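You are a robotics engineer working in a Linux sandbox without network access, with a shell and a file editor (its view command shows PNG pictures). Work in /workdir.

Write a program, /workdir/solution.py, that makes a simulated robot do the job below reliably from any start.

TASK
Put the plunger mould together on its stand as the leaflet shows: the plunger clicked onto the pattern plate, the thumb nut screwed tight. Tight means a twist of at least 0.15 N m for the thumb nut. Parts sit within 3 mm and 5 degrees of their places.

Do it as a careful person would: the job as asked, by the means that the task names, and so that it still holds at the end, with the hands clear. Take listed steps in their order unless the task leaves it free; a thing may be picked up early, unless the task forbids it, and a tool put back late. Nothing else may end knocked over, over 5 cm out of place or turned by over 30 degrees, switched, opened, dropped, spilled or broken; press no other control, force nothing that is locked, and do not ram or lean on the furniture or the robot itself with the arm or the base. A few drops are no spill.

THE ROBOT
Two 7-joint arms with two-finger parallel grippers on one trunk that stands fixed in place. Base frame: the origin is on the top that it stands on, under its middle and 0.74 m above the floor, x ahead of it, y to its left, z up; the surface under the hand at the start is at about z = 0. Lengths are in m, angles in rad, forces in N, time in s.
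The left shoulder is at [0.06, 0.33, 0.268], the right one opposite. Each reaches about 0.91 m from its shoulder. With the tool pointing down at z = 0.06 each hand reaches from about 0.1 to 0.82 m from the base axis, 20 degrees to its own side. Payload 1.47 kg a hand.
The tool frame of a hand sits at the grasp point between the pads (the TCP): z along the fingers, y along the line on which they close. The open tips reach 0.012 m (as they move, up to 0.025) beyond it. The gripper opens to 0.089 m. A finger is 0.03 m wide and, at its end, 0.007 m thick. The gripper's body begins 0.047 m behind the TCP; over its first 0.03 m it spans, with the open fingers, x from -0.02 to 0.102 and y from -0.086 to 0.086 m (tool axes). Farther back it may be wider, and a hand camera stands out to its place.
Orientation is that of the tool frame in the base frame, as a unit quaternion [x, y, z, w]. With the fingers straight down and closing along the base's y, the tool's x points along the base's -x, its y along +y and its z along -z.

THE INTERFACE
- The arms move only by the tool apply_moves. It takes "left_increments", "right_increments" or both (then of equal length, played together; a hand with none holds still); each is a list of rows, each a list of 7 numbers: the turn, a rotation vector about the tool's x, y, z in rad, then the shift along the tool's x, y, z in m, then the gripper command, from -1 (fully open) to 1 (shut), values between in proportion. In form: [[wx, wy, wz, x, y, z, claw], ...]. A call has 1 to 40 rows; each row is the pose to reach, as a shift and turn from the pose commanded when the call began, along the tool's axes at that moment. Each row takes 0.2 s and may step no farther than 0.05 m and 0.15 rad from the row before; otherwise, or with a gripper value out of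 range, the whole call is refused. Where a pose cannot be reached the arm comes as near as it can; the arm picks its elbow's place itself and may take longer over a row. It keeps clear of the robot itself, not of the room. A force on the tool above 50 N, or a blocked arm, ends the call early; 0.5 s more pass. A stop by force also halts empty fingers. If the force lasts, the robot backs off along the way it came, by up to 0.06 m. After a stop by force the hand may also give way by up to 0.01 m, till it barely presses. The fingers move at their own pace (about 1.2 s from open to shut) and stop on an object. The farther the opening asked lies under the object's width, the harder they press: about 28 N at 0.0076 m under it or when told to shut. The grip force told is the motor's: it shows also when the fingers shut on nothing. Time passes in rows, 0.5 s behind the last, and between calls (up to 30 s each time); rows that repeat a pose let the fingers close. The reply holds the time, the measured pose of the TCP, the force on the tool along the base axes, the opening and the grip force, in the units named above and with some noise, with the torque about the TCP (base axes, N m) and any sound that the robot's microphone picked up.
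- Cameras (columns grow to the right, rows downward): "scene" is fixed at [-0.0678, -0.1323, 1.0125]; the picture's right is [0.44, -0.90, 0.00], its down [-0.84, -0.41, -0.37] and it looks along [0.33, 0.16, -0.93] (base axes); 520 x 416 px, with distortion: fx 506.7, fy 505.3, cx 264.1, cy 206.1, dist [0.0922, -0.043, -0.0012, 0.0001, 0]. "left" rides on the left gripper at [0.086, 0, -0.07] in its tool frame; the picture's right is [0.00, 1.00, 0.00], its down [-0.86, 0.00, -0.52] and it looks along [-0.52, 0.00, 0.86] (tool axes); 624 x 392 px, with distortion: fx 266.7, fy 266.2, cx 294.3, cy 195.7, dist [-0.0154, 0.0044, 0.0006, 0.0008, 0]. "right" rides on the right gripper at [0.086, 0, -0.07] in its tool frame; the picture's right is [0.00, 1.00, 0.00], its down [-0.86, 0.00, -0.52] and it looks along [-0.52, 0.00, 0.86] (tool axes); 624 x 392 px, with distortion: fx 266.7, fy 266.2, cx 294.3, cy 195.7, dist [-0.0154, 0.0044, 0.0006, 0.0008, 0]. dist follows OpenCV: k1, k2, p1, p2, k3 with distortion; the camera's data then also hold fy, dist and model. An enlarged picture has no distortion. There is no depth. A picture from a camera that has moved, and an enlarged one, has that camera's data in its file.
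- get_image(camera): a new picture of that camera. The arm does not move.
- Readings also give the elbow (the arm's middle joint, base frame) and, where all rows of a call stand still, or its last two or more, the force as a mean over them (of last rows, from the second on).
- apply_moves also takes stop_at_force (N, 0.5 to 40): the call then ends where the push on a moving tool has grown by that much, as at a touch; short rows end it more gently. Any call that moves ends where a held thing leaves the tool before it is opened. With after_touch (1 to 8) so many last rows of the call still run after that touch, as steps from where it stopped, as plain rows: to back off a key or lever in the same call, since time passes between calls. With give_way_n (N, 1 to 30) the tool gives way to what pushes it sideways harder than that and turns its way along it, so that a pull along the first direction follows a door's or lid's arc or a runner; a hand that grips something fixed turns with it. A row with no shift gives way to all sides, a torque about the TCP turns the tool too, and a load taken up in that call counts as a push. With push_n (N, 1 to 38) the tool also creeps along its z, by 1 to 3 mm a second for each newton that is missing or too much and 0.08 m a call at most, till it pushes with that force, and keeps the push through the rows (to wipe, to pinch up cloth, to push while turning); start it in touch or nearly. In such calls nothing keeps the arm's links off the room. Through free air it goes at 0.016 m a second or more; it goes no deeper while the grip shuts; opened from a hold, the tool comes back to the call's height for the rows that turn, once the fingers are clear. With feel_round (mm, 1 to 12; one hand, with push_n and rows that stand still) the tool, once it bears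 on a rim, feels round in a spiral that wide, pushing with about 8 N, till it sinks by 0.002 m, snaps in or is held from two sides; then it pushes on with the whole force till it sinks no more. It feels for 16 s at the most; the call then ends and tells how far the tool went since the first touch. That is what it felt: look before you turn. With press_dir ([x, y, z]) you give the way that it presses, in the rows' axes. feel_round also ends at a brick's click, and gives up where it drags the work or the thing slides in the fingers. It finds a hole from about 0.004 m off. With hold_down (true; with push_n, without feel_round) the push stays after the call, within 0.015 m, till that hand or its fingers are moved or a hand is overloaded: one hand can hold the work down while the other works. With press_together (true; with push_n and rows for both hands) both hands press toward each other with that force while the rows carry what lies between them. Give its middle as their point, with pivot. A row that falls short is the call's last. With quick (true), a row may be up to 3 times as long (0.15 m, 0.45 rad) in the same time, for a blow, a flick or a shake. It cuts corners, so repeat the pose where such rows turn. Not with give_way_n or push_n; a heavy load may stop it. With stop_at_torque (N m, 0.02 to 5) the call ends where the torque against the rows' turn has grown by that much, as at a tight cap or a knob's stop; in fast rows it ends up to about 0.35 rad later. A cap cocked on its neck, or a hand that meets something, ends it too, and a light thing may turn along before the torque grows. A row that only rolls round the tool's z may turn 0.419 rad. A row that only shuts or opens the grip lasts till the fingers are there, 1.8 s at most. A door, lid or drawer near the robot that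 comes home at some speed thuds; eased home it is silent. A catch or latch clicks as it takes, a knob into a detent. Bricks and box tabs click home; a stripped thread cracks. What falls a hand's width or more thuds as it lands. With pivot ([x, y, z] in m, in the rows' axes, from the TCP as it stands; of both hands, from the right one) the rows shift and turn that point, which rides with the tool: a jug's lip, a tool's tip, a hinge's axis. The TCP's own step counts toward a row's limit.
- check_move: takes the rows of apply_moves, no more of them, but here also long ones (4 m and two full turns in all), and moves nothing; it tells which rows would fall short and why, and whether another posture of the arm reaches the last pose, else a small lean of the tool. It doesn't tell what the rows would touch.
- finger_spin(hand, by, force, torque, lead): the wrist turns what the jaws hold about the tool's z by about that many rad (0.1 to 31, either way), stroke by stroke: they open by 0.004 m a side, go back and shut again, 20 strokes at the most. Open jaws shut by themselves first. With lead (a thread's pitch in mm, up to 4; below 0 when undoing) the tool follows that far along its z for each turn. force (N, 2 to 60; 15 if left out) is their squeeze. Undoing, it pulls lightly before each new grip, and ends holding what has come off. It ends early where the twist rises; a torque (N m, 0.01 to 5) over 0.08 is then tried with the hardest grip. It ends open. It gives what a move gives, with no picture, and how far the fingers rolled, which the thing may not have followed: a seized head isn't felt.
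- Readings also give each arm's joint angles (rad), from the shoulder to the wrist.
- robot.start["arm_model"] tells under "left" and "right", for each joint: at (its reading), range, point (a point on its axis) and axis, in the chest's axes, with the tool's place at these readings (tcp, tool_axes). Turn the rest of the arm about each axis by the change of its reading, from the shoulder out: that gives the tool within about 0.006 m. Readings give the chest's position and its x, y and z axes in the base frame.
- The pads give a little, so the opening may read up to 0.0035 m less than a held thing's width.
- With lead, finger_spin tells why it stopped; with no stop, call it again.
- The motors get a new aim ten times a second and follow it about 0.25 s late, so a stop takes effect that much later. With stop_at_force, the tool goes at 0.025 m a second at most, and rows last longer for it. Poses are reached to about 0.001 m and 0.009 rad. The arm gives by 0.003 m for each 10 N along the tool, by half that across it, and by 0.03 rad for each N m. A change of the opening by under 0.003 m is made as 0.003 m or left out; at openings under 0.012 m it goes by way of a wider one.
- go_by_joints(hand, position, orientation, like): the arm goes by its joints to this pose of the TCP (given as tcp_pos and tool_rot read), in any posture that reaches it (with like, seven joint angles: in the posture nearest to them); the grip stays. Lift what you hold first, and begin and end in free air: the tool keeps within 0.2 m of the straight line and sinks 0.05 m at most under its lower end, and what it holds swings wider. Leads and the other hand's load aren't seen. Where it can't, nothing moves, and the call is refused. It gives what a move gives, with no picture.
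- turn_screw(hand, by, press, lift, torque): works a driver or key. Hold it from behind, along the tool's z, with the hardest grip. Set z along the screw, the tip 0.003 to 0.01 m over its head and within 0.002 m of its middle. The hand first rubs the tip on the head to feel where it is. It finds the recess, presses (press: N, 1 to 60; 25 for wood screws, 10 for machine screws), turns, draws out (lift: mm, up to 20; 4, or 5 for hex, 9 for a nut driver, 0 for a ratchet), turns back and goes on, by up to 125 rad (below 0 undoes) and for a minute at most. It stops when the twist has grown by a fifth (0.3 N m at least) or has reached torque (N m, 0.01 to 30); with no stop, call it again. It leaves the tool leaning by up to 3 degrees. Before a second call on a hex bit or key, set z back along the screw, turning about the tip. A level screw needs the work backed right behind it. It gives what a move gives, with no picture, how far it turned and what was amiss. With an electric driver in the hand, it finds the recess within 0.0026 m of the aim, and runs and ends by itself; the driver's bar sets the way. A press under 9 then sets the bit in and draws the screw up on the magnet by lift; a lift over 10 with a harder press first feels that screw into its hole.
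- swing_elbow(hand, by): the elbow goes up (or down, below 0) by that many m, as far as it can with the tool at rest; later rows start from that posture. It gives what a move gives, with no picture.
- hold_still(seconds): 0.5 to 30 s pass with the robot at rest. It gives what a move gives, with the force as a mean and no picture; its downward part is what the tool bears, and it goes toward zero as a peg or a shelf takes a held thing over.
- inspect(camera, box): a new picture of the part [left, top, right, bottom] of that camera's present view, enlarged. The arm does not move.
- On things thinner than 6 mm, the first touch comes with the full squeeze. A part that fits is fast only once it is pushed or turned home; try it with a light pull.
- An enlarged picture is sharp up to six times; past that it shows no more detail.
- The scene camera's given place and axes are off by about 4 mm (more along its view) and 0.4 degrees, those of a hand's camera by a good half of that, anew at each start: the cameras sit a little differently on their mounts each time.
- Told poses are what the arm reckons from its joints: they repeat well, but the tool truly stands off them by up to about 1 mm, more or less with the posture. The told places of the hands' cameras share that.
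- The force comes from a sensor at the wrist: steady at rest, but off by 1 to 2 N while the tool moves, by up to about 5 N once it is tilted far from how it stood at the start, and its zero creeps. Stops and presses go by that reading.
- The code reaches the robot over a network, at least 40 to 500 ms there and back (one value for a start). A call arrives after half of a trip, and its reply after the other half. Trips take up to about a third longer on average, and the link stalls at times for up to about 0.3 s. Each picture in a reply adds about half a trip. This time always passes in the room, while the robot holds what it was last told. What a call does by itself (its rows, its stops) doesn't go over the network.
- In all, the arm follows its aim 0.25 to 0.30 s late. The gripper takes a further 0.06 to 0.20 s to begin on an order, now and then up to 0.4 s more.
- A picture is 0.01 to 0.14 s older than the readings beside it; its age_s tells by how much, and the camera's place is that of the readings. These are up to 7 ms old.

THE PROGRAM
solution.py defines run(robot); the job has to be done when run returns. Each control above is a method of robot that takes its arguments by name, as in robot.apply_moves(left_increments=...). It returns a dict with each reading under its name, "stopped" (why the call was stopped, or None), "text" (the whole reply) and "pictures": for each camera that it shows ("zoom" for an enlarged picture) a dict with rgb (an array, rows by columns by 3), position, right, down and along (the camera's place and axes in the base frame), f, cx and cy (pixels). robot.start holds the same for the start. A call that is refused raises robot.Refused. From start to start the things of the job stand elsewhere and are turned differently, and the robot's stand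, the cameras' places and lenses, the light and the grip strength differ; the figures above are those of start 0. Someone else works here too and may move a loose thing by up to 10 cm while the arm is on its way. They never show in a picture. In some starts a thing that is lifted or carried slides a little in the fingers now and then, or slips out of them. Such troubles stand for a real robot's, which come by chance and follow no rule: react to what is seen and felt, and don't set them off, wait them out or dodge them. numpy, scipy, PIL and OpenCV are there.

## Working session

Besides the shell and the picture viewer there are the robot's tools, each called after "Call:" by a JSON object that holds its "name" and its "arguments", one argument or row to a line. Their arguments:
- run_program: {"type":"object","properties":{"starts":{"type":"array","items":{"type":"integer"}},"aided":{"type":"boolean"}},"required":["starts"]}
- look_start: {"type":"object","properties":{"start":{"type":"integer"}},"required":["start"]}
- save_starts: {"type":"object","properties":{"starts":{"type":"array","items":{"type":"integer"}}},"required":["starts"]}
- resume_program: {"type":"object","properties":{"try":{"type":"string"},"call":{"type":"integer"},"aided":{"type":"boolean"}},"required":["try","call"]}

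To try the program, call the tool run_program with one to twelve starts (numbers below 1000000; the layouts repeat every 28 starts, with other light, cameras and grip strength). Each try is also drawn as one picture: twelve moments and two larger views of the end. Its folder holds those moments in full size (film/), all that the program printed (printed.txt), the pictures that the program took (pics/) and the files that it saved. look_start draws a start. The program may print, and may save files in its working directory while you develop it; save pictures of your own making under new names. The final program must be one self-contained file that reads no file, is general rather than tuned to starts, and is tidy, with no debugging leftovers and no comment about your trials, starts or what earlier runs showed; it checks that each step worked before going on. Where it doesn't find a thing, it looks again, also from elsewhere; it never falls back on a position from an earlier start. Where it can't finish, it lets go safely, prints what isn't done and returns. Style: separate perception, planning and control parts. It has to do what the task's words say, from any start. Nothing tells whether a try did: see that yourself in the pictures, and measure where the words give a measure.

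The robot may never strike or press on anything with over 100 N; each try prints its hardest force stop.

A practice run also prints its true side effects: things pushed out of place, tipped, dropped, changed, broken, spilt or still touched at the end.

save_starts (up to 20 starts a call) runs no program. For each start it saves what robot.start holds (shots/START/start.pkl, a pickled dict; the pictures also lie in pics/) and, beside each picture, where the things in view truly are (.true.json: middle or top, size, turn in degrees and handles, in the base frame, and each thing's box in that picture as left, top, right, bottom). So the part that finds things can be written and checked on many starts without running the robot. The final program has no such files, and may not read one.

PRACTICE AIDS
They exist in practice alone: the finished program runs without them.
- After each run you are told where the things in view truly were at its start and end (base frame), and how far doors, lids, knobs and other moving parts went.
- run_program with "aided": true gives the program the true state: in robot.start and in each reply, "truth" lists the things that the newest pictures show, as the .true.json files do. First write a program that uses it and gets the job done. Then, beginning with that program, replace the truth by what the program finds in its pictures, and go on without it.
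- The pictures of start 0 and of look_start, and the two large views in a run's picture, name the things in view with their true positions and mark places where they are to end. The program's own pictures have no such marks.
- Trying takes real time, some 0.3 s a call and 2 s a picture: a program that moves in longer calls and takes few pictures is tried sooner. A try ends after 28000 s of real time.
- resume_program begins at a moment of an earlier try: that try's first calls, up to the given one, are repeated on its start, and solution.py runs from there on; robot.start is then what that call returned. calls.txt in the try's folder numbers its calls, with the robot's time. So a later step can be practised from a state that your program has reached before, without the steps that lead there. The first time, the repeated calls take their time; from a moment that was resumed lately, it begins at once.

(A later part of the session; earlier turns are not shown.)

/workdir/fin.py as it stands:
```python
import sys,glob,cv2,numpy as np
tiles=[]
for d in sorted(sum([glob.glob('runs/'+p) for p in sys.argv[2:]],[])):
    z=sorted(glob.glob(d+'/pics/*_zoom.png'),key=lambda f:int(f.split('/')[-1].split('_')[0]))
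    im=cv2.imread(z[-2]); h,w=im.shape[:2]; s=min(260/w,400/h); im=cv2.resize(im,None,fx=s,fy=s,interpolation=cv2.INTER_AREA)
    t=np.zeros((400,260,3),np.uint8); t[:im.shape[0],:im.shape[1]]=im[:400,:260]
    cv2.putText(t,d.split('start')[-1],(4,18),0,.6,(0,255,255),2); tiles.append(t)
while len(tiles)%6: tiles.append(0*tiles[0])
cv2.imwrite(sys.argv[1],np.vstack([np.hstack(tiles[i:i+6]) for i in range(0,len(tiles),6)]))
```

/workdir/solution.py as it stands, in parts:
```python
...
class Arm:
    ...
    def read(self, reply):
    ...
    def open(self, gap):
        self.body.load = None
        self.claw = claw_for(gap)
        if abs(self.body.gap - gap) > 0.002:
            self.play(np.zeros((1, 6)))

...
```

View /workdir/v/f55.png

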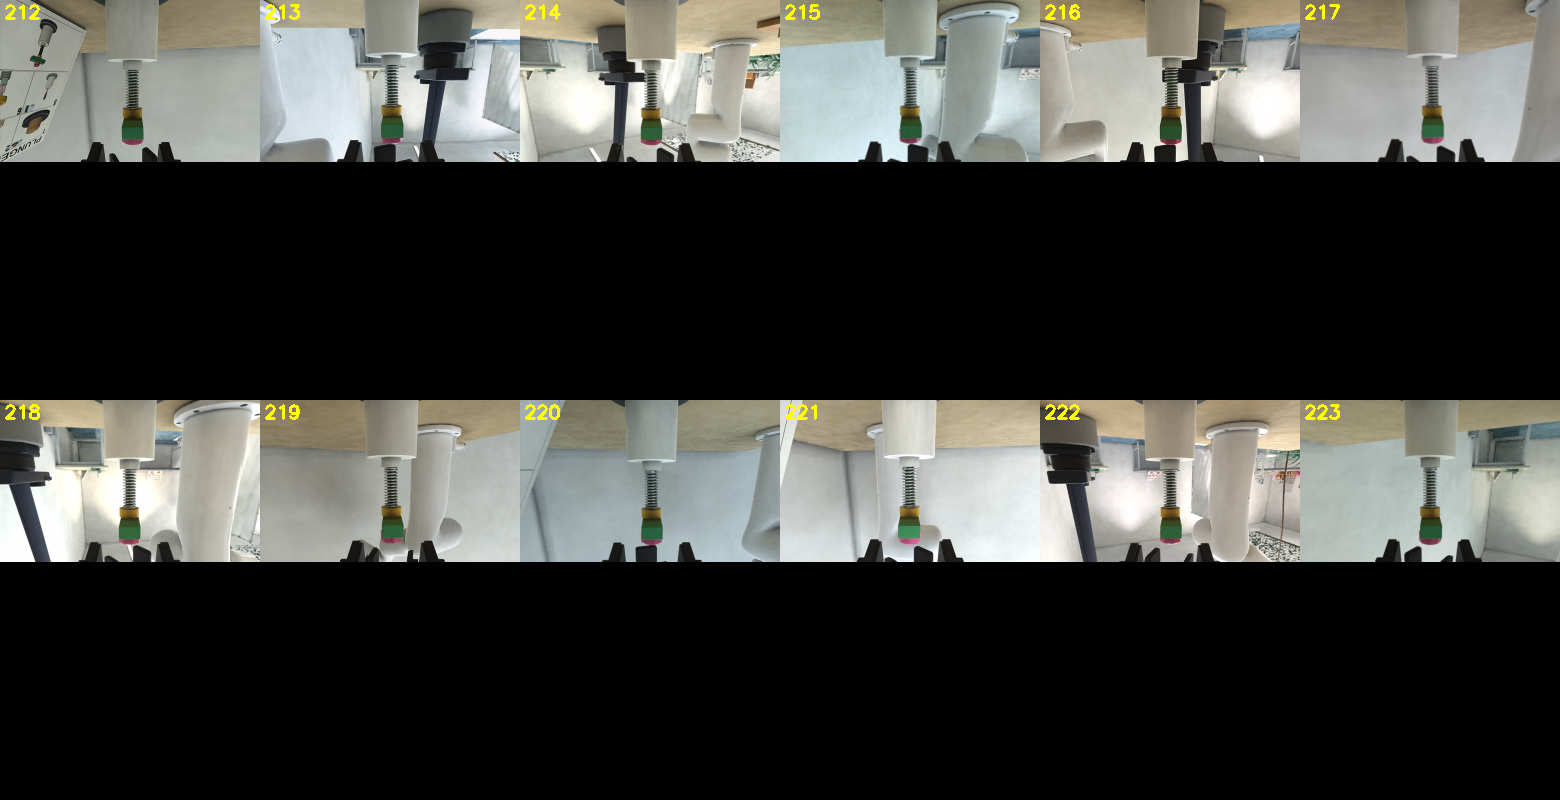

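Call:
{"name": "run_program", "arguments": {
  "starts": [196,197,198,199,200,201,202,203,204,205,206,207]
}}

```text
start 196: the program ran to its end; ended at 661 s after 432 calls; force stops 0; side effects: none; picture: runs/056_start196/film.png
truly, at the start (base frame, m): mould stand middle [0.204, -0.061, 0.026], turned -71.0 degrees; pattern plate middle [0.133, 0.096, 0.01], turned 44.0 degrees; mould barrel middle [0.435, 0.006, 0.037], turned -175.0 degrees; coil spring middle [0.371, -0.149, 0.023], turned -141.0 degrees; spring collar middle [0.251, -0.164, 0.005], turned 29.0 degrees; cross handle middle [0.221, -0.277, 0.007], turned -170.0 degrees; plunger middle [0.146, 0.2, 0.014], turned -114.0 degrees; thumb nut middle [0.37, 0.041, 0.01], turned 131.0 degrees; peg block middle [0.33, -0.21, 0.014], turned -90.0 degrees; leaflet middle [0.606, 0.039, 0.133], turned -93.0 degrees
truly, at the end (base frame, m): mould stand middle [0.204, -0.061, 0.026], turned -71.0 degrees; pattern plate middle [0.205, -0.062, 0.058], turned 29.0 degrees; mould barrel middle [0.205, -0.062, 0.051], turned -145.0 degrees; coil spring middle [0.205, -0.062, 0.111], turned 174.0 degrees; spring collar middle [0.204, -0.062, 0.138], turned 45.0 degrees; cross handle middle [0.205, -0.063, 0.151], turned 22.0 degrees; plunger middle [0.205, -0.062, 0.115], turned -70.0 degrees; thumb nut middle [0.205, -0.062, 0.167], turned -86.0 degrees; peg block middle [0.33, -0.21, 0.014], turned -90.0 degrees; leaflet middle [0.606, 0.039, 0.133], turned -93.0 degrees
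The mould is put together and the thumb nut is tight.

start 197: the program ran to its end; ended at 706 s after 485 calls; force stops 0; side effects: none; picture: runs/056_start197/film.png
truly, at the start (base frame, m): mould stand middle [0.162, -0.123, 0.026], turned 55.0 degrees; pattern plate middle [0.279, -0.031, 0.01], turned 156.0 degrees; mould barrel middle [0.337, -0.124, 0.037], turned 50.0 degrees; coil spring middle [0.122, -0.024, 0.023], turned -155.0 degrees; spring collar middle [0.17, -0.236, 0.005], turned 60.0 degrees; cross handle middle [0.238, -0.348, 0.007], turned -108.0 degrees; plunger middle [0.123, 0.141, 0.014], turned 148.0 degrees; thumb nut middle [0.061, -0.137, 0.01], turned -133.0 degrees; leaflet middle [0.564, -0.053, 0.133], turned -96.0 degrees; peg block middle [0.28, -0.26, 0.014], turned -90.0 degrees; sealed corn starch tub middle [0.6, -0.6, 0.064], turned -90.0 degrees
truly, at the end (base frame, m): mould stand middle [0.162, -0.123, 0.026], turned 55.0 degrees; pattern plate middle [0.162, -0.124, 0.058], turned 28.0 degrees; mould barrel middle [0.161, -0.124, 0.051], turned 171.0 degrees; coil spring middle [0.161, -0.124, 0.111], turned 144.0 degrees; spring collar middle [0.161, -0.124, 0.138], turned -60.0 degrees; cross handle middle [0.162, -0.124, 0.151], turned -149.0 degrees; thumb nut middle [0.162, -0.124, 0.167], turned -79.0 degrees; leaflet middle [0.564, -0.053, 0.133], turned -96.0 degrees; sealed corn starch tub middle [0.6, -0.6, 0.064], turned -90.0 degrees; peg block middle [0.28, -0.26, 0.014], turned -90.0 degrees
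The mould is put together and the thumb nut is tight.

start 198: the program ran to its end; ended at 1000 s after 592 calls; force stops 0; side effects: none; picture: runs/056_start198/film.png
truly, at the start (base frame, m): mould stand middle [0.219, 0.075, 0.026], turned 52.0 degrees; pattern plate middle [0.162, 0.304, 0.01], turned -93.0 degrees; mould barrel middle [0.15, 0.207, 0.037], turned -61.0 degrees; coil spring middle [0.194, -0.106, 0.023], turned 95.0 degrees; spring collar middle [0.23, -0.149, 0.005], turned -8.0 degrees; cross handle middle [0.252, -0.263, 0.007], turned -102.0 degrees; plunger middle [0.285, 0.259, 0.014], turned -157.0 degrees; thumb nut middle [0.352, -0.033, 0.01], turned -2.0 degrees; leaflet middle [0.551, -0.066, 0.133], turned -71.0 degrees; peg block middle [0.28, -0.06, 0.014], turned -90.0 degrees; sealed corn starch tub middle [0.6, -0.4, 0.064], turned -90.0 degrees
truly, at the end (base frame, m): mould stand middle [0.224, 0.126, 0.026], turned 52.0 degrees; mould barrel middle [0.223, 0.126, 0.051], turned 134.0 degrees; spring collar middle [0.223, 0.126, 0.138], turned -26.0 degrees; cross handle middle [0.223, 0.125, 0.151], turned 49.0 degrees; plunger middle [0.223, 0.125, 0.115], turned 137.0 degrees; thumb nut middle [0.223, 0.125, 0.167], turned 26.0 degrees; leaflet middle [0.551, -0.066, 0.133], turned -71.0 degrees; peg block middle [0.28, -0.06, 0.014], turned -90.0 degrees
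A step went wrong: the mould is not where it was.
The mould is put together and the thumb nut is tight.

start 199: the program ran to its end; ended at 1361 s after 771 calls; force stops 0; side effects: none; picture: runs/056_start199/film.png
truly, at the start (base frame, m): mould stand middle [0.095, 0.065, 0.026], turned -49.0 degrees; pattern plate middle [0.465, 0.365, 0.01], turned 132.0 degrees; mould barrel middle [0.399, 0.276, 0.037], turned -113.0 degrees; coil spring middle [0.267, 0.164, 0.008], turned -62.0 degrees; spring collar middle [0.483, 0.232, 0.005], turned 24.0 degrees; cross handle middle [0.317, 0.231, 0.007], turned -57.0 degrees; plunger middle [0.278, 0.38, 0.014], turned -80.0 degrees; thumb nut middle [0.157, 0.328, 0.01], turned -155.0 degrees; leaflet middle [0.553, 0.088, 0.133], turned -131.0 degrees; peg block middle [0.212, 0.155, 0.014], turned -155.0 degrees
truly, at the end (base frame, m): mould stand middle [0.095, 0.065, 0.026], turned -49.0 degrees; mould barrel middle [0.095, 0.064, 0.051], turned 127.0 degrees; coil spring middle [0.095, 0.064, 0.111], turned -154.0 degrees; spring collar middle [0.095, 0.064, 0.138], turned -106.0 degrees; cross handle middle [0.096, 0.064, 0.151], turned -166.0 degrees; thumb nut middle [0.095, 0.064, 0.167], turned 11.0 degrees; peg block middle [0.212, 0.155, 0.014], turned -155.0 degrees
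A step went wrong: the pattern plate slipped out of the fingers.
A step went wrong: the plunger slipped out of the fingers.
A step went wrong: the plunger slipped out of the fingers.
A step went wrong: the plunger slipped out of the fingers.
A step went wrong: the plunger is not in sight.
A step went wrong: the thumb nut slipped out of the fingers.
The mould is put together and the thumb nut is tight.

start 200: the program ran to its end; ended at 745 s after 481 calls; force stops 0; side effects: none; picture: runs/056_start200/film.png
truly, at the start (base frame, m): mould stand middle [0.27, -0.169, 0.026], turned 11.0 degrees; pattern plate middle [0.125, 0.003, 0.01], turned -36.0 degrees; mould barrel middle [0.421, -0.259, 0.037], turned -119.0 degrees; coil spring middle [0.232, -0.301, 0.023], turned -38.0 degrees; spring collar middle [0.282, -0.083, 0.005], turned 47.0 degrees; cross handle middle [0.184, -0.322, 0.007], turned -101.0 degrees; plunger middle [0.437, -0.028, 0.014], turned 19.0 degrees; thumb nut middle [0.4, -0.336, 0.01], turned 105.0 degrees; leaflet middle [0.618, -0.211, 0.133], turned -86.0 degrees; peg block middle [0.33, -0.31, 0.014], turned -90.0 degrees; sealed corn starch tub middle [0.65, -0.65, 0.064], turned -90.0 degrees
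truly, at the end (base frame, m): mould stand middle [0.271, -0.169, 0.026], turned 11.0 degrees; pattern plate middle [0.271, -0.168, 0.058], turned -112.0 degrees; mould barrel middle [0.271, -0.168, 0.051], turned 62.0 degrees; coil spring middle [0.271, -0.168, 0.111], turned -98.0 degrees; spring collar middle [0.271, -0.168, 0.138], turned 34.0 degrees; cross handle middle [0.271, -0.167, 0.151], turned -41.0 degrees; plunger middle [0.271, -0.168, 0.115], turned 137.0 degrees; thumb nut middle [0.271, -0.168, 0.167], turned 156.0 degrees; leaflet middle [0.618, -0.211, 0.133], turned -86.0 degrees; peg block middle [0.33, -0.31, 0.014], turned -90.0 degrees; sealed corn starch tub middle [0.65, -0.65, 0.064], turned -90.0 degrees
The mould is put together and the thumb nut is tight.

start 201: the program ran to its end; ended at 730 s after 497 calls; force stops 0; side effects: none; picture: runs/056_start201/film.png
truly, at the start (base frame, m): mould stand middle [0.272, -0.215, 0.026], turned 93.0 degrees; pattern plate middle [0.184, 0.014, 0.01], turned 106.0 degrees; mould barrel middle [0.423, -0.059, 0.037], turned -30.0 degrees; coil spring middle [0.135, -0.251, 0.023], turned -47.0 degrees; spring collar middle [0.176, -0.199, 0.005], turned 113.0 degrees; cross handle middle [0.312, -0.442, 0.007], turned 44.0 degrees; plunger middle [0.217, -0.083, 0.014], turned -117.0 degrees; thumb nut middle [0.229, -0.134, 0.01], turned -80.0 degrees; leaflet middle [0.627, -0.129, 0.133], turned -99.0 degrees; peg block middle [0.33, -0.31, 0.014], turned -90.0 degrees; sealed corn starch tub middle [0.65, -0.65, 0.064], turned -90.0 degrees
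truly, at the end (base frame, m): mould stand middle [0.272, -0.215, 0.026], turned 93.0 degrees; pattern plate middle [0.273, -0.214, 0.058], turned -166.0 degrees; mould barrel middle [0.273, -0.215, 0.051], turned 88.0 degrees; coil spring middle [0.273, -0.215, 0.111], turned -78.0 degrees; spring collar middle [0.273, -0.215, 0.138], turned -171.0 degrees; cross handle middle [0.273, -0.214, 0.151], turned 108.0 degrees; plunger middle [0.273, -0.214, 0.115], turned -74.0 degrees; thumb nut middle [0.273, -0.214, 0.167], turned 61.0 degrees; leaflet middle [0.627, -0.129, 0.133], turned -99.0 degrees; sealed corn starch tub middle [0.65, -0.65, 0.064], turned -90.0 degrees; peg block middle [0.33, -0.31, 0.014], turned -90.0 degrees
The mould is put together and the thumb nut is tight.

start 202: the program ran to its end; ended at 799 s after 532 calls; force stops 0; side effects: none; picture: runs/056_start202/film.png
truly, at the start (base frame, m): mould stand middle [0.394, 0.277, 0.026], turned 135.0 degrees; pattern plate middle [0.262, 0.194, 0.01], turned -164.0 degrees; mould barrel middle [0.55, 0.399, 0.037], turned 16.0 degrees; coil spring middle [0.18, 0.046, 0.023], turned -44.0 degrees; spring collar middle [0.231, 0.271, 0.005], turned -77.0 degrees; cross handle middle [0.113, 0.108, 0.007], turned -158.0 degrees; plunger middle [0.403, 0.448, 0.014], turned 81.0 degrees; thumb nut middle [0.218, 0.362, 0.01], turned 11.0 degrees; leaflet middle [0.534, 0.007, 0.133], turned -149.0 degrees; peg block middle [0.226, 0.113, 0.014], turned -135.0 degrees
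truly, at the end (base frame, m): mould stand middle [0.394, 0.277, 0.026], turned 135.0 degrees; mould barrel middle [0.394, 0.278, 0.051], turned -75.0 degrees; coil spring middle [0.394, 0.278, 0.111], turned -106.0 degrees; spring collar middle [0.394, 0.278, 0.138], turned -108.0 degrees; cross handle middle [0.394, 0.279, 0.151], turned -150.0 degrees; plunger middle [0.394, 0.278, 0.115], turned 29.0 degrees; thumb nut middle [0.394, 0.278, 0.167], turned -107.0 degrees; leaflet middle [0.534, 0.007, 0.133], turned -149.0 degrees; peg block middle [0.226, 0.113, 0.014], turned -135.0 degrees
A step went wrong: the handle slipped out of the fingers.
The mould is put together and the thumb nut is tight.

start 203: the program ran to its end; ended at 887 s after 564 calls; force stops 0; side effects: none; picture: runs/056_start203/film.png
truly, at the start (base frame, m): mould stand middle [0.331, 0.15, 0.026], turned -53.0 degrees; pattern plate middle [0.327, -0.018, 0.01], turned 54.0 degrees; mould barrel middle [0.357, 0.287, 0.037], turned 73.0 degrees; coil spring middle [0.274, 0.28, 0.023], turned 20.0 degrees; spring collar middle [0.123, -0.058, 0.005], turned -75.0 degrees; cross handle middle [0.095, 0.115, 0.007], turned 116.0 degrees; plunger middle [0.488, 0.317, 0.014], turned 120.0 degrees; thumb nut middle [0.251, 0.109, 0.01], turned -77.0 degrees; leaflet middle [0.599, 0.034, 0.133], turned -133.0 degrees; peg block middle [0.226, 0.043, 0.014], turned -135.0 degrees
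truly, at the end (base frame, m): mould stand middle [0.331, 0.151, 0.026], turned -53.0 degrees; mould barrel middle [0.331, 0.151, 0.051], turned 85.0 degrees; coil spring middle [0.331, 0.151, 0.111], turned 3.0 degrees; spring collar middle [0.331, 0.151, 0.138], turned -62.0 degrees; cross handle middle [0.33, 0.15, 0.151], turned 52.0 degrees; thumb nut middle [0.33, 0.15, 0.167], turned 101.0 degrees; leaflet middle [0.599, 0.034, 0.133], turned -133.0 degrees; peg block middle [0.226, 0.043, 0.014], turned -135.0 degrees
A step went wrong: the plunger is not where it was.
The mould is put together and the thumb nut is tight.

start 204: the program ran to its end; ended at 833 s after 531 calls; force stops 0; side effects: none; picture: runs/056_start204/film.png
truly, at the start (base frame, m): mould stand middle [0.427, 0.199, 0.026], turned -89.0 degrees; pattern plate middle [0.377, 0.309, 0.01], turned 80.0 degrees; mould barrel middle [0.256, 0.203, 0.037], turned 37.0 degrees; coil spring middle [0.294, 0.262, 0.023], turned 43.0 degrees; spring collar middle [0.134, 0.228, 0.005], turned 23.0 degrees; cross handle middle [0.259, 0.36, 0.007], turned -21.0 degrees; plunger middle [0.461, 0.431, 0.014], turned 41.0 degrees; thumb nut middle [0.167, 0.326, 0.01], turned -61.0 degrees; leaflet middle [0.53, 0.008, 0.133], turned -136.0 degrees; peg block middle [0.226, 0.113, 0.014], turned -135.0 degrees
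truly, at the end (base frame, m): mould stand middle [0.427, 0.199, 0.026], turned -89.0 degrees; mould barrel middle [0.428, 0.2, 0.051], turned 79.0 degrees; coil spring middle [0.428, 0.2, 0.111], turned 42.0 degrees; spring collar middle [0.428, 0.2, 0.138], turned -6.0 degrees; cross handle middle [0.427, 0.199, 0.151], turned -133.0 degrees; plunger middle [0.427, 0.199, 0.115], turned -134.0 degrees; thumb nut middle [0.427, 0.199, 0.167], turned 77.0 degrees; leaflet middle [0.53, 0.008, 0.133], turned -136.0 degrees; peg block middle [0.226, 0.113, 0.014], turned -135.0 degrees
A step went wrong: the fingers missed the collar.
The mould is put together and the thumb nut is tight.

start 205: the program ran to its end; ended at 846 s after 524 calls; force stops 0; side effects: none; picture: runs/056_start205/film.png
truly, at the start (base frame, m): mould stand middle [0.176, 0.276, 0.026], turned 60.0 degrees; pattern plate middle [0.286, 0.366, 0.01], turned -121.0 degrees; mould barrel middle [0.414, 0.184, 0.037], turned 97.0 degrees; spring collar middle [0.048, 0.078, 0.005], turned 113.0 degrees; cross handle middle [0.287, 0.196, 0.007], turned -81.0 degrees; plunger middle [0.42, 0.401, 0.014], turned 67.0 degrees; thumb nut middle [0.164, 0.074, 0.01], turned 136.0 degrees; leaflet middle [0.56, 0.073, 0.133], turned -142.0 degrees; peg block middle [0.226, 0.113, 0.014], turned -135.0 degrees
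truly, at the end (base frame, m): mould stand middle [0.16, 0.198, 0.026], turned 58.0 degrees; pattern plate middle [0.159, 0.199, 0.058], turned 175.0 degrees; mould barrel middle [0.159, 0.199, 0.051], turned -81.0 degrees; coil spring middle [0.16, 0.199, 0.111], turned 47.0 degrees; spring collar middle [0.16, 0.199, 0.138], turned -6.0 degrees; cross handle middle [0.158, 0.199, 0.151], turned 107.0 degrees; plunger middle [0.159, 0.199, 0.115], turned -165.0 degrees; thumb nut middle [0.159, 0.199, 0.167], turned -154.0 degrees; leaflet middle [0.56, 0.073, 0.133], turned -142.0 degrees; peg block middle [0.226, 0.113, 0.014], turned -135.0 degrees
A step went wrong: the fingers met something at the stand.
The mould is put together and the thumb nut is tight.

start 206: the program ran to its end; ended at 761 s after 475 calls; force stops 0; side effects: none; picture: runs/056_start206/film.png
truly, at the start (base frame, m): mould stand middle [0.188, 0.13, 0.026], turned 7.0 degrees; pattern plate middle [0.151, 0.267, 0.01], turned -70.0 degrees; mould barrel middle [0.414, 0.142, 0.037], turned 120.0 degrees; coil spring middle [0.212, -0.025, 0.023], turned -85.0 degrees; spring collar middle [0.127, -0.093, 0.005], turned -90.0 degrees; cross handle middle [0.422, -0.101, 0.007], turned 173.0 degrees; plunger middle [0.327, 0.298, 0.014], turned -94.0 degrees; thumb nut middle [0.213, 0.027, 0.01], turned 122.0 degrees; leaflet middle [0.583, 0.097, 0.133], turned -90.0 degrees; peg block middle [0.33, -0.06, 0.014], turned -90.0 degrees
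truly, at the end (base frame, m): mould stand middle [0.188, 0.131, 0.026], turned 7.0 degrees; mould barrel middle [0.187, 0.131, 0.051], turned 0.0 degrees; spring collar middle [0.187, 0.131, 0.138], turned -75.0 degrees; cross handle middle [0.187, 0.132, 0.151], turned -58.0 degrees; thumb nut middle [0.187, 0.131, 0.167], turned -134.0 degrees; leaflet middle [0.583, 0.097, 0.133], turned -90.0 degrees; peg block middle [0.33, -0.06, 0.014], turned -90.0 degrees
The mould is put together and the thumb nut is tight.

start 207: the program ran to its end; ended at 698 s after 462 calls; force stops 0; side effects: none; picture: runs/056_start207/film.png
truly, at the start (base frame, m): mould stand middle [0.193, -0.152, 0.026], turned 57.0 degrees; pattern plate middle [0.143, 0.245, 0.01], turned -49.0 degrees; mould barrel middle [0.409, 0.157, 0.037], turned 118.0 degrees; coil spring middle [0.373, -0.159, 0.023], turned -91.0 degrees; spring collar middle [0.288, 0.159, 0.005], turned -150.0 degrees; cross handle middle [0.402, 0.011, 0.007], turned 145.0 degrees; plunger middle [0.16, 0.018, 0.014], turned 105.0 degrees; thumb nut middle [0.347, -0.211, 0.01], turned 152.0 degrees; peg block middle [0.33, -0.11, 0.014], turned -90.0 degrees; leaflet middle [0.633, 0.037, 0.133], turned -87.0 degrees; sealed corn starch tub middle [0.65, -0.45, 0.064], turned -90.0 degrees
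truly, at the end (base frame, m): mould stand middle [0.193, -0.152, 0.026], turned 57.0 degrees; pattern plate middle [0.192, -0.153, 0.058], turned -84.0 degrees; mould barrel middle [0.192, -0.154, 0.051], turned -165.0 degrees; coil spring middle [0.193, -0.153, 0.111], turned -18.0 degrees; spring collar middle [0.192, -0.153, 0.138], turned 146.0 degrees; cross handle middle [0.192, -0.154, 0.151], turned 30.0 degrees; plunger middle [0.192, -0.153, 0.115], turned -61.0 degrees; thumb nut middle [0.192, -0.154, 0.167], turned 168.0 degrees; peg block middle [0.33, -0.11, 0.014], turned -90.0 degrees; leaflet middle [0.633, 0.037, 0.133], turned -87.0 degrees
The mould is put together and the thumb nut is tight.
```

```bash
cd /workdir && python fin.py v/f56.png "056_*" && python - <<'E'
import cv2,glob,numpy as np
im=cv2.imread('/workdir/v/f56.png'); cv2.imwrite('/workdir/v/f56.png',np.vstack([im[:165],im[400:565]]))
E
ls runs/056_start205/pics | sed -n 1,40p | grep png | tr '\n' ' '; sed -n 19,36p runs/056_start205/calls.txt | tr '\n' ';'
```

```text
000_left.png 000_right.png 000_scene.png 004_left.png 007_left.png 009_left.png 012_left.png 014_right.png 016_right.png 019_right.png 021_right.png 029_zoom.png 042_left.png 044_left.png 047_left.png 049_left.png 051_right.png 054_right.png 056_right.png 059_right.png 19 53.8 s apply_moves;20 55.9 s go_by_joints;21 57.4 s go_by_joints;22 59.2 s go_by_joints;23 60.3 s hold_still;24 60.5 s inspect;25 62.0 s apply_moves;26 64.4 s apply_moves;27 65.5 s apply_moves;28 67.8 s go_by_joints;29 70.2 s go_by_joints;30 72.7 s go_by_joints;31 75.1 s go_by_joints;32 76.6 s apply_moves;33 77.5 s go_by_joints;34 77.6 s get_image;35 80.3 s go_by_joints;36 80.5 s get_image;
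```

View /workdir/v/f56.png

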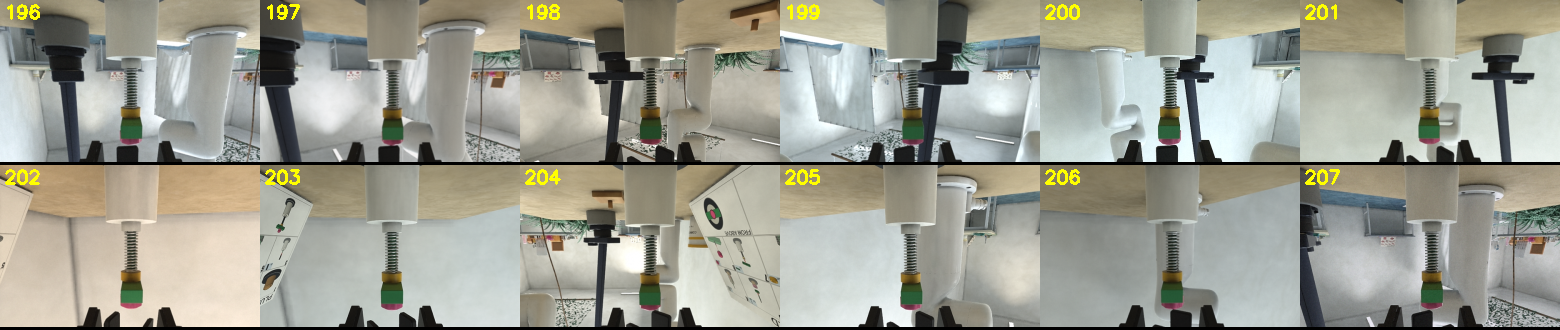

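View /workdir/runs/056_start205/film.png

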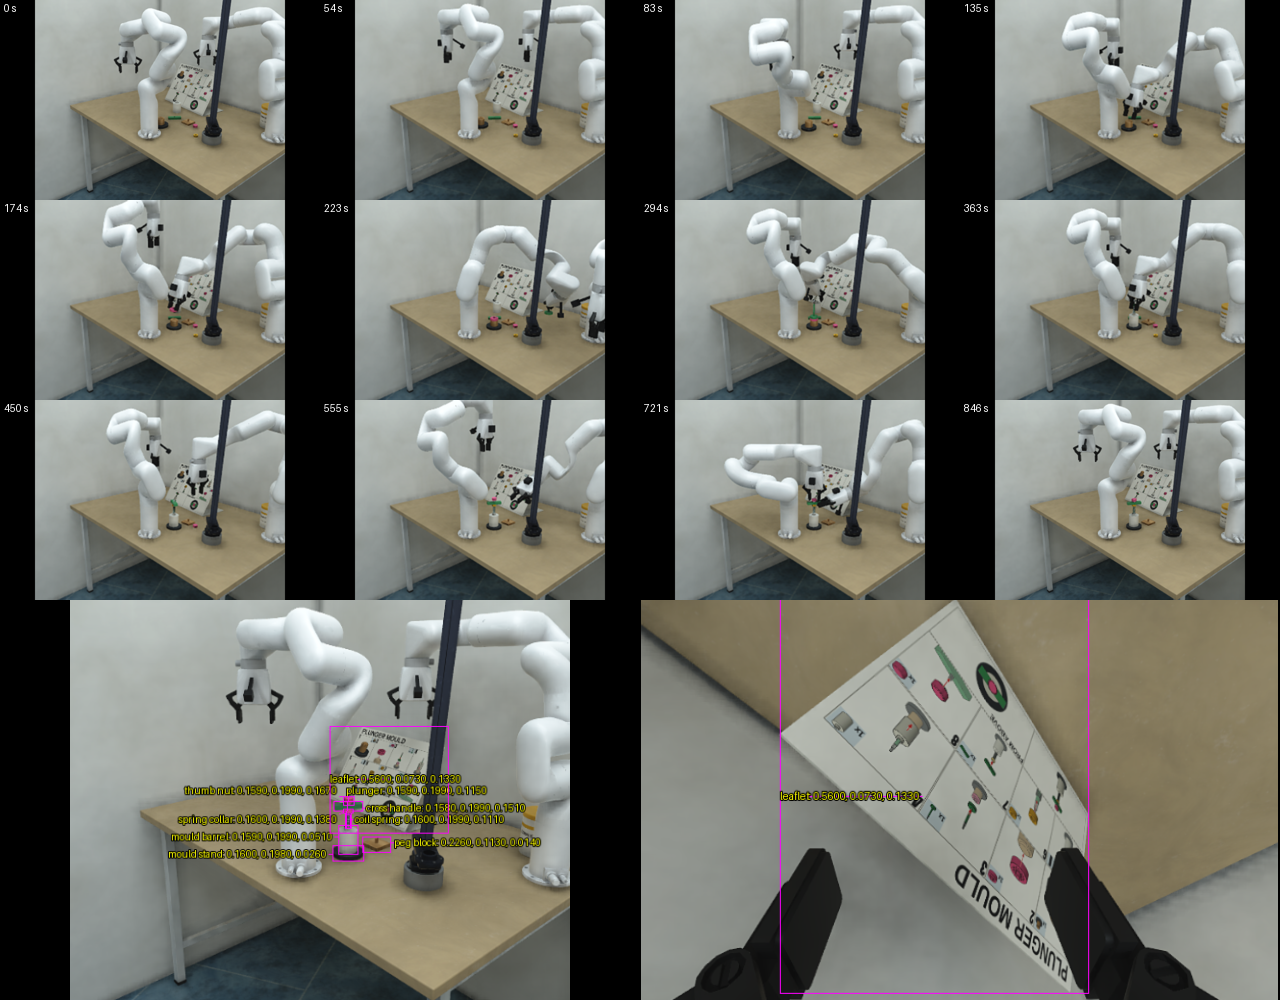

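Call:
{"name": "run_program", "arguments": {
  "starts": [208,209,210,211,5003,17042,90311,123457,400019,654321,777001,999983]
}}

```text
start 208: the program ran to its end; ended at 759 s after 497 calls; force stops 0; side effects: none; picture: runs/057_start208/film.png
truly, at the start (base frame, m): mould stand middle [0.238, -0.23, 0.026], turned 99.0 degrees; pattern plate middle [0.242, 0.034, 0.01], turned -90.0 degrees; mould barrel middle [0.35, 0.221, 0.037], turned 115.0 degrees; coil spring middle [0.18, 0.144, 0.023], turned -117.0 degrees; spring collar middle [0.225, 0.093, 0.005], turned -9.0 degrees; cross handle middle [0.364, -0.264, 0.007], turned -54.0 degrees; plunger middle [0.237, 0.27, 0.014], turned 90.0 degrees; thumb nut middle [0.243, -0.038, 0.01], turned -168.0 degrees; leaflet middle [0.56, -0.107, 0.133], turned -78.0 degrees; peg block middle [0.28, -0.11, 0.014], turned -90.0 degrees
truly, at the end (base frame, m): mould stand middle [0.238, -0.23, 0.026], turned 99.0 degrees; mould barrel middle [0.238, -0.23, 0.051], turned 145.0 degrees; coil spring middle [0.238, -0.231, 0.111], turned -147.0 degrees; spring collar middle [0.237, -0.231, 0.138], turned 37.0 degrees; cross handle middle [0.237, -0.231, 0.151], turned -124.0 degrees; plunger middle [0.237, -0.231, 0.115], turned -126.0 degrees; thumb nut middle [0.237, -0.231, 0.167], turned -105.0 degrees; leaflet middle [0.56, -0.107, 0.133], turned -78.0 degrees; peg block middle [0.28, -0.11, 0.014], turned -90.0 degrees
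A step went wrong: the fingers missed the collar.
The mould is put together and the thumb nut is tight.

start 209: the program ran to its end; ended at 841 s after 536 calls; force stops 0; side effects: none; picture: runs/057_start209/film.png
truly, at the start (base frame, m): mould stand middle [0.232, -0.022, 0.026], turned -71.0 degrees; pattern plate middle [0.345, -0.048, 0.01], turned 21.0 degrees; mould barrel middle [0.142, 0.192, 0.037], turned -115.0 degrees; coil spring middle [0.336, -0.274, 0.023], turned -24.0 degrees; spring collar middle [0.349, 0.079, 0.005], turned 16.0 degrees; cross handle middle [0.219, -0.319, 0.007], turned -168.0 degrees; plunger middle [0.281, 0.257, 0.014], turned -168.0 degrees; thumb nut middle [0.136, -0.029, 0.01], turned 89.0 degrees; leaflet middle [0.511, -0.056, 0.133], turned -89.0 degrees; peg block middle [0.28, -0.16, 0.014], turned -90.0 degrees
truly, at the end (base frame, m): mould stand middle [0.232, -0.022, 0.026], turned -71.0 degrees; pattern plate middle [0.233, -0.021, 0.058], turned 129.0 degrees; mould barrel middle [0.232, -0.021, 0.051], turned -6.0 degrees; coil spring middle [0.232, -0.021, 0.111], turned 40.0 degrees; spring collar middle [0.233, -0.021, 0.138], turned 169.0 degrees; cross handle middle [0.233, -0.021, 0.151], turned 124.0 degrees; plunger middle [0.233, -0.021, 0.115], turned -148.0 degrees; thumb nut middle [0.233, -0.021, 0.167], turned -50.0 degrees; leaflet middle [0.511, -0.056, 0.133], turned -89.0 degrees; peg block middle [0.28, -0.16, 0.014], turned -90.0 degrees
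The mould is put together and the thumb nut is tight.

start 210: the program ran to its end; ended at 768 s after 502 calls; force stops 0; side effects: none; picture: runs/057_start210/film.png
truly, at the start (base frame, m): mould stand middle [0.197, -0.134, 0.026], turned -24.0 degrees; pattern plate middle [0.383, -0.02, 0.01], turned 132.0 degrees; mould barrel middle [0.203, 0.139, 0.037], turned 17.0 degrees; coil spring middle [0.405, -0.307, 0.023], turned 28.0 degrees; spring collar middle [0.301, -0.227, 0.005], turned -36.0 degrees; cross handle middle [0.197, -0.361, 0.007], turned 83.0 degrees; plunger middle [0.408, -0.186, 0.014], turned -123.0 degrees; thumb nut middle [0.2, -0.449, 0.01], turned -157.0 degrees; leaflet middle [0.615, -0.133, 0.133], turned -90.0 degrees; peg block middle [0.33, -0.31, 0.014], turned -90.0 degrees; sealed corn starch tub middle [0.65, -0.65, 0.064], turned -90.0 degrees
truly, at the end (base frame, m): mould stand middle [0.197, -0.134, 0.026], turned -24.0 degrees; pattern plate middle [0.196, -0.136, 0.058], turned -50.0 degrees; mould barrel middle [0.197, -0.135, 0.051], turned 77.0 degrees; coil spring middle [0.197, -0.136, 0.111], turned -108.0 degrees; spring collar middle [0.197, -0.136, 0.138], turned 10.0 degrees; cross handle middle [0.196, -0.136, 0.151], turned 23.0 degrees; plunger middle [0.196, -0.136, 0.115], turned -158.0 degrees; thumb nut middle [0.196, -0.136, 0.167], turned -123.0 degrees; leaflet middle [0.615, -0.133, 0.133], turned -90.0 degrees; peg block middle [0.33, -0.31, 0.014], turned -90.0 degrees; sealed corn starch tub middle [0.65, -0.65, 0.064], turned -90.0 degrees
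The mould is put together and the thumb nut is tight.

start 211: the program ran to its end; ended at 814 s after 480 calls; force stops 0; side effects: none; picture: runs/057_start211/film.png
truly, at the start (base frame, m): mould stand middle [0.191, -0.07, 0.026], turned -97.0 degrees; pattern plate middle [0.204, 0.286, 0.01], turned 139.0 degrees; mould barrel middle [0.31, 0.194, 0.037], turned -59.0 degrees; coil spring middle [0.427, 0.061, 0.023], turned 159.0 degrees; spring collar middle [0.162, 0.036, 0.005], turned -114.0 degrees; cross handle middle [0.348, -0.015, 0.007], turned 91.0 degrees; plunger middle [0.21, 0.17, 0.014], turned -112.0 degrees; thumb nut middle [0.375, -0.253, 0.01], turned -15.0 degrees; peg block middle [0.33, -0.11, 0.014], turned -90.0 degrees; leaflet middle [0.615, 0.031, 0.133], turned -80.0 degrees
truly, at the end (base frame, m): mould stand middle [0.191, -0.07, 0.026], turned -97.0 degrees; pattern plate middle [0.191, -0.071, 0.058], turned -40.0 degrees; mould barrel middle [0.191, -0.071, 0.051], turned -62.0 degrees; coil spring middle [0.19, -0.072, 0.111], turned 65.0 degrees; spring collar middle [0.191, -0.071, 0.138], turned -72.0 degrees; cross handle middle [0.191, -0.072, 0.151], turned 35.0 degrees; plunger middle [0.191, -0.071, 0.115], turned -146.0 degrees; thumb nut middle [0.191, -0.071, 0.167], turned 85.0 degrees; peg block middle [0.33, -0.11, 0.014], turned -90.0 degrees; leaflet middle [0.615, 0.031, 0.133], turned -80.0 degrees
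A step went wrong: the fingers missed the pattern plate.
The mould is put together and the thumb nut is tight.

start 5003: the program ran to its end; ended at 897 s after 487 calls; force stops 0; side effects: none; picture: runs/057_start5003/film.png
truly, at the start (base frame, m): mould stand middle [0.221, 0.26, 0.026], turned 14.0 degrees; pattern plate middle [0.281, 0.389, 0.01], turned -143.0 degrees; mould barrel middle [0.43, 0.2, 0.037], turned -6.0 degrees; spring collar middle [0.333, 0.221, 0.005], turned 80.0 degrees; cross handle middle [0.352, 0.288, 0.007], turned -26.0 degrees; plunger middle [0.433, 0.449, 0.014], turned 24.0 degrees; thumb nut middle [0.183, 0.022, 0.01], turned -5.0 degrees; leaflet middle [0.545, 0.013, 0.133], turned -130.0 degrees; peg block middle [0.226, 0.113, 0.014], turned -135.0 degrees
truly, at the end (base frame, m): mould stand middle [0.22, 0.261, 0.026], turned 14.0 degrees; pattern plate middle [0.219, 0.261, 0.058], turned 115.0 degrees; mould barrel middle [0.219, 0.261, 0.051], turned 171.0 degrees; coil spring middle [0.219, 0.261, 0.111], turned -136.0 degrees; spring collar middle [0.219, 0.261, 0.138], turned -135.0 degrees; cross handle middle [0.219, 0.261, 0.151], turned 116.0 degrees; plunger middle [0.219, 0.261, 0.115], turned -66.0 degrees; thumb nut middle [0.219, 0.261, 0.167], turned -15.0 degrees; leaflet middle [0.545, 0.013, 0.133], turned -130.0 degrees; peg block middle [0.226, 0.113, 0.014], turned -135.0 degrees
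The mould is put together and the thumb nut is tight.

start 17042: the program ran to its end; ended at 941 s after 552 calls; force stops 0; side effects: none; picture: runs/057_start17042/film.png
truly, at the start (base frame, m): mould stand middle [0.215, 0.056, 0.026], turned -174.0 degrees; pattern plate middle [0.042, 0.184, 0.01], turned -75.0 degrees; mould barrel middle [0.096, -0.068, 0.037], turned 60.0 degrees; coil spring middle [0.227, -0.091, 0.023], turned 58.0 degrees; spring collar middle [0.115, -0.172, 0.005], turned -25.0 degrees; cross handle middle [0.331, -0.327, 0.007], turned -114.0 degrees; plunger middle [0.321, -0.061, 0.014], turned -66.0 degrees; thumb nut middle [0.165, -0.329, 0.01], turned 53.0 degrees; leaflet middle [0.526, -0.155, 0.133], turned -80.0 degrees; peg block middle [0.23, -0.21, 0.014], turned -90.0 degrees; sealed corn starch tub middle [0.55, -0.55, 0.064], turned -90.0 degrees
truly, at the end (base frame, m): mould stand middle [0.209, 0.059, 0.026], turned -172.0 degrees; mould barrel middle [0.208, 0.058, 0.051], turned 59.0 degrees; coil spring middle [0.208, 0.059, 0.111], turned -32.0 degrees; spring collar middle [0.208, 0.059, 0.138], turned -160.0 degrees; cross handle middle [0.208, 0.058, 0.151], turned -159.0 degrees; plunger middle [0.208, 0.058, 0.115], turned 19.0 degrees; thumb nut middle [0.208, 0.058, 0.167], turned 15.0 degrees; leaflet middle [0.526, -0.155, 0.133], turned -80.0 degrees; peg block middle [0.23, -0.21, 0.014], turned -90.0 degrees; sealed corn starch tub middle [0.55, -0.55, 0.064], turned -90.0 degrees
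A step went wrong: the collar slipped out of the fingers.
The mould is put together and the thumb nut is tight.

start 90311: the program ran to its end; ended at 797 s after 490 calls; force stops 0; side effects: none; picture: runs/057_start90311/film.png
truly, at the start (base frame, m): mould stand middle [0.193, -0.152, 0.026], turned 57.0 degrees; pattern plate middle [0.143, 0.245, 0.01], turned -49.0 degrees; mould barrel middle [0.409, 0.157, 0.037], turned 118.0 degrees; coil spring middle [0.373, -0.159, 0.023], turned -91.0 degrees; spring collar middle [0.288, 0.159, 0.005], turned -150.0 degrees; cross handle middle [0.402, 0.011, 0.007], turned 145.0 degrees; plunger middle [0.16, 0.018, 0.014], turned 105.0 degrees; thumb nut middle [0.347, -0.211, 0.01], turned 152.0 degrees; peg block middle [0.33, -0.11, 0.014], turned -90.0 degrees; leaflet middle [0.633, 0.037, 0.133], turned -87.0 degrees; sealed corn starch tub middle [0.65, -0.45, 0.064], turned -90.0 degrees
truly, at the end (base frame, m): mould stand middle [0.193, -0.152, 0.026], turned 57.0 degrees; mould barrel middle [0.193, -0.154, 0.051], turned 144.0 degrees; coil spring middle [0.193, -0.154, 0.111], turned -34.0 degrees; spring collar middle [0.193, -0.153, 0.138], turned 161.0 degrees; cross handle middle [0.193, -0.154, 0.151], turned 29.0 degrees; thumb nut middle [0.193, -0.153, 0.167], turned 158.0 degrees; peg block middle [0.33, -0.11, 0.014], turned -90.0 degrees; leaflet middle [0.633, 0.037, 0.133], turned -87.0 degrees; sealed corn starch tub middle [0.65, -0.45, 0.064], turned -90.0 degrees
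A step went wrong: the barrel is not where it was.
The mould is put together and the thumb nut is tight.

start 123457: the program ran to its end; ended at 957 s after 568 calls; force stops 0; side effects: none; picture: runs/057_start123457/film.png
truly, at the start (base frame, m): mould stand middle [0.272, -0.215, 0.026], turned 93.0 degrees; pattern plate middle [0.184, 0.014, 0.01], turned 106.0 degrees; mould barrel middle [0.423, -0.059, 0.037], turned -30.0 degrees; coil spring middle [0.135, -0.251, 0.023], turned -47.0 degrees; spring collar middle [0.176, -0.199, 0.005], turned 113.0 degrees; cross handle middle [0.312, -0.442, 0.007], turned 44.0 degrees; plunger middle [0.217, -0.083, 0.014], turned -117.0 degrees; thumb nut middle [0.229, -0.134, 0.01], turned -80.0 degrees; leaflet middle [0.627, -0.129, 0.133], turned -99.0 degrees; peg block middle [0.33, -0.31, 0.014], turned -90.0 degrees; sealed corn starch tub middle [0.65, -0.65, 0.064], turned -90.0 degrees
truly, at the end (base frame, m): mould stand middle [0.272, -0.212, 0.026], turned 94.0 degrees; pattern plate middle [0.271, -0.213, 0.058], turned 157.0 degrees; mould barrel middle [0.271, -0.213, 0.051], turned 108.0 degrees; coil spring middle [0.271, -0.213, 0.111], turned -107.0 degrees; spring collar middle [0.271, -0.213, 0.138], turned -47.0 degrees; cross handle middle [0.271, -0.213, 0.151], turned 39.0 degrees; plunger middle [0.271, -0.213, 0.115], turned -145.0 degrees; thumb nut middle [0.271, -0.213, 0.167], turned -5.0 degrees; leaflet middle [0.627, -0.129, 0.133], turned -99.0 degrees; peg block middle [0.33, -0.31, 0.014], turned -90.0 degrees; sealed corn starch tub middle [0.65, -0.65, 0.064], turned -90.0 degrees
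A step went wrong: the plunger is not where it was.
The mould is put together and the thumb nut is tight.

start 400019: the program ran to its end; ended at 679 s after 448 calls; force stops 0; side effects: none; picture: runs/057_start400019/film.png
truly, at the start (base frame, m): mould stand middle [0.193, -0.152, 0.026], turned 57.0 degrees; pattern plate middle [0.143, 0.245, 0.01], turned -49.0 degrees; mould barrel middle [0.409, 0.157, 0.037], turned 118.0 degrees; coil spring middle [0.373, -0.159, 0.023], turned -91.0 degrees; spring collar middle [0.288, 0.159, 0.005], turned -150.0 degrees; cross handle middle [0.402, 0.011, 0.007], turned 145.0 degrees; plunger middle [0.16, 0.018, 0.014], turned 105.0 degrees; thumb nut middle [0.347, -0.211, 0.01], turned 152.0 degrees; peg block middle [0.33, -0.11, 0.014], turned -90.0 degrees; leaflet middle [0.633, 0.037, 0.133], turned -87.0 degrees
truly, at the end (base frame, m): mould stand middle [0.193, -0.152, 0.026], turned 57.0 degrees; pattern plate middle [0.192, -0.153, 0.058], turned -36.0 degrees; mould barrel middle [0.192, -0.153, 0.051], turned -167.0 degrees; coil spring middle [0.192, -0.152, 0.111], turned -30.0 degrees; spring collar middle [0.192, -0.152, 0.138], turned 165.0 degrees; cross handle middle [0.192, -0.153, 0.151], turned 30.0 degrees; plunger middle [0.192, -0.153, 0.115], turned -152.0 degrees; thumb nut middle [0.192, -0.153, 0.167], turned -131.0 degrees; peg block middle [0.33, -0.11, 0.014], turned -90.0 degrees; leaflet middle [0.633, 0.037, 0.133], turned -87.0 degrees
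The mould is put together and the thumb nut is tight.

start 654321: the program ran to its end; ended at 890 s after 484 calls; force stops 0; side effects: none; picture: runs/057_start654321/film.png
truly, at the start (base frame, m): mould stand middle [0.148, 0.102, 0.026], turned 108.0 degrees; pattern plate middle [0.336, 0.153, 0.01], turned -119.0 degrees; mould barrel middle [0.329, -0.13, 0.037], turned -133.0 degrees; coil spring middle [0.331, -0.233, 0.023], turned 116.0 degrees; spring collar middle [0.176, -0.184, 0.005], turned -103.0 degrees; cross handle middle [0.377, -0.439, 0.007], turned 159.0 degrees; plunger middle [0.094, -0.103, 0.014], turned 36.0 degrees; thumb nut middle [0.224, -0.151, 0.01], turned -168.0 degrees; peg block middle [0.33, -0.31, 0.014], turned -90.0 degrees; leaflet middle [0.612, -0.227, 0.133], turned -105.0 degrees
truly, at the end (base frame, m): mould stand middle [0.148, 0.102, 0.026], turned 108.0 degrees; pattern plate middle [0.148, 0.101, 0.058], turned -45.0 degrees; mould barrel middle [0.147, 0.101, 0.051], turned -148.0 degrees; coil spring middle [0.147, 0.101, 0.111], turned 178.0 degrees; spring collar middle [0.147, 0.101, 0.138], turned -164.0 degrees; cross handle middle [0.148, 0.1, 0.151], turned -13.0 degrees; plunger middle [0.148, 0.101, 0.115], turned 74.0 degrees; thumb nut middle [0.148, 0.101, 0.167], turned 30.0 degrees; leaflet middle [0.612, -0.227, 0.133], turned -105.0 degrees; peg block middle [0.33, -0.31, 0.014], turned -90.0 degrees
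The mould is put together and the thumb nut is tight.

start 777001: the program ran to its end; ended at 751 s after 501 calls; force stops 0; side effects: none; picture: runs/057_start777001/film.png
truly, at the start (base frame, m): mould stand middle [0.162, -0.123, 0.026], turned 55.0 degrees; pattern plate middle [0.279, -0.031, 0.01], turned 156.0 degrees; mould barrel middle [0.337, -0.124, 0.037], turned 50.0 degrees; coil spring middle [0.122, -0.024, 0.023], turned -155.0 degrees; spring collar middle [0.17, -0.236, 0.005], turned 60.0 degrees; cross handle middle [0.238, -0.348, 0.007], turned -108.0 degrees; plunger middle [0.123, 0.141, 0.014], turned 148.0 degrees; thumb nut middle [0.061, -0.137, 0.01], turned -133.0 degrees; leaflet middle [0.564, -0.053, 0.133], turned -96.0 degrees; peg block middle [0.28, -0.26, 0.014], turned -90.0 degrees; sealed corn starch tub middle [0.6, -0.6, 0.064], turned -90.0 degrees
truly, at the end (base frame, m): mould stand middle [0.162, -0.123, 0.026], turned 55.0 degrees; pattern plate middle [0.162, -0.124, 0.058], turned 27.0 degrees; mould barrel middle [0.162, -0.124, 0.051], turned 171.0 degrees; coil spring middle [0.162, -0.124, 0.111], turned 145.0 degrees; spring collar middle [0.162, -0.124, 0.138], turned -60.0 degrees; cross handle middle [0.162, -0.125, 0.151], turned -149.0 degrees; plunger middle [0.162, -0.124, 0.115], turned -151.0 degrees; thumb nut middle [0.162, -0.124, 0.167], turned -89.0 degrees; leaflet middle [0.564, -0.053, 0.133], turned -96.0 degrees; peg block middle [0.28, -0.26, 0.014], turned -90.0 degrees; sealed corn starch tub middle [0.6, -0.6, 0.064], turned -90.0 degrees
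The mould is put together and the thumb nut is tight.

start 999983: the program ran to its end; ended at 907 s after 493 calls; force stops 0; side effects: none; picture: runs/057_start999983/film.png
truly, at the start (base frame, m): mould stand middle [0.221, 0.26, 0.026], turned 14.0 degrees; pattern plate middle [0.281, 0.389, 0.01], turned -143.0 degrees; mould barrel middle [0.43, 0.2, 0.037], turned -6.0 degrees; coil spring middle [0.071, 0.231, 0.023], turned -157.0 degrees; spring collar middle [0.333, 0.221, 0.005], turned 80.0 degrees; cross handle middle [0.352, 0.288, 0.007], turned -26.0 degrees; plunger middle [0.433, 0.449, 0.014], turned 24.0 degrees; leaflet middle [0.545, 0.013, 0.133], turned -130.0 degrees; peg block middle [0.226, 0.113, 0.014], turned -135.0 degrees
truly, at the end (base frame, m): mould stand middle [0.221, 0.261, 0.026], turned 14.0 degrees; pattern plate middle [0.22, 0.261, 0.058], turned -179.0 degrees; mould barrel middle [0.221, 0.261, 0.051], turned 173.0 degrees; coil spring middle [0.22, 0.261, 0.111], turned -143.0 degrees; spring collar middle [0.22, 0.261, 0.138], turned -133.0 degrees; cross handle middle [0.22, 0.261, 0.151], turned 120.0 degrees; plunger middle [0.22, 0.261, 0.115], turned 116.0 degrees; thumb nut middle [0.22, 0.261, 0.167], turned -16.0 degrees; leaflet middle [0.545, 0.013, 0.133], turned -130.0 degrees; peg block middle [0.226, 0.113, 0.014], turned -135.0 degrees
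The mould is put together and the thumb nut is tight.
```

```bash
cd /workdir && cmp solution.py final_v7.py && grep -n -i -E "open\(|pickle|truth|debug|trial|earlier|layout|TODO|import " solution.py | grep -v "\.open(" ; grep -n "print(" solution.py; python - <<'E'
import ast,re
s=open('/workdir/solution.py').read(); t=ast.parse(s)
names=[n.name for n in ast.walk(t) if isinstance(n,(ast.FunctionDef,ast.ClassDef))]+[x.id for n in t.body if isinstance(n,ast.Assign) for g in n.targets for x in ast.walk(g) if isinstance(x,ast.Name)]
print('unused:',[n for n in names if len(re.findall(r'\b'+n+r'\b',s))<2 and not n.startswith('__')], max(map(len,s.split('\n'))), s.count('\n'))
E
```

```text
7:import functools
8:import itertools
9:from dataclasses import dataclass, replace
11:import cv2
12:import numpy as np
13:from scipy.sparse.csgraph import dijkstra
14:from scipy.spatial.transform import Rotation
1718:        trial = Planner(self.bodies, replace(self.world, loose=dict(self.world.loose)))
1721:                del trial.world.loose[thing.kind]
1722:                if trial.picks(part):
1779:        trial, cost = Planner(self.bodies, World(self.world.table, fixed, {STAND: stand})), 0.0
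1781:            cost += min((site.cost for site in trial.seats(kind).values()), default=np.inf)
1784:            trial.world.mould[kind] = trial.world.seated(kind)
1786:            return cost + sum(site.cost for site in trial.tightening(0.0))
1995:    def open(self, gap):
2588:            print(f"A step went wrong: {trouble}.")
2594:            print(f"While leaving: {trouble}.")
2596:        print("Not done: " + "; ".join(job.undone()) + ".")
2598:        print("The mould is put together and the thumb nut is tight.")
unused: ['run'] 120 2598
```

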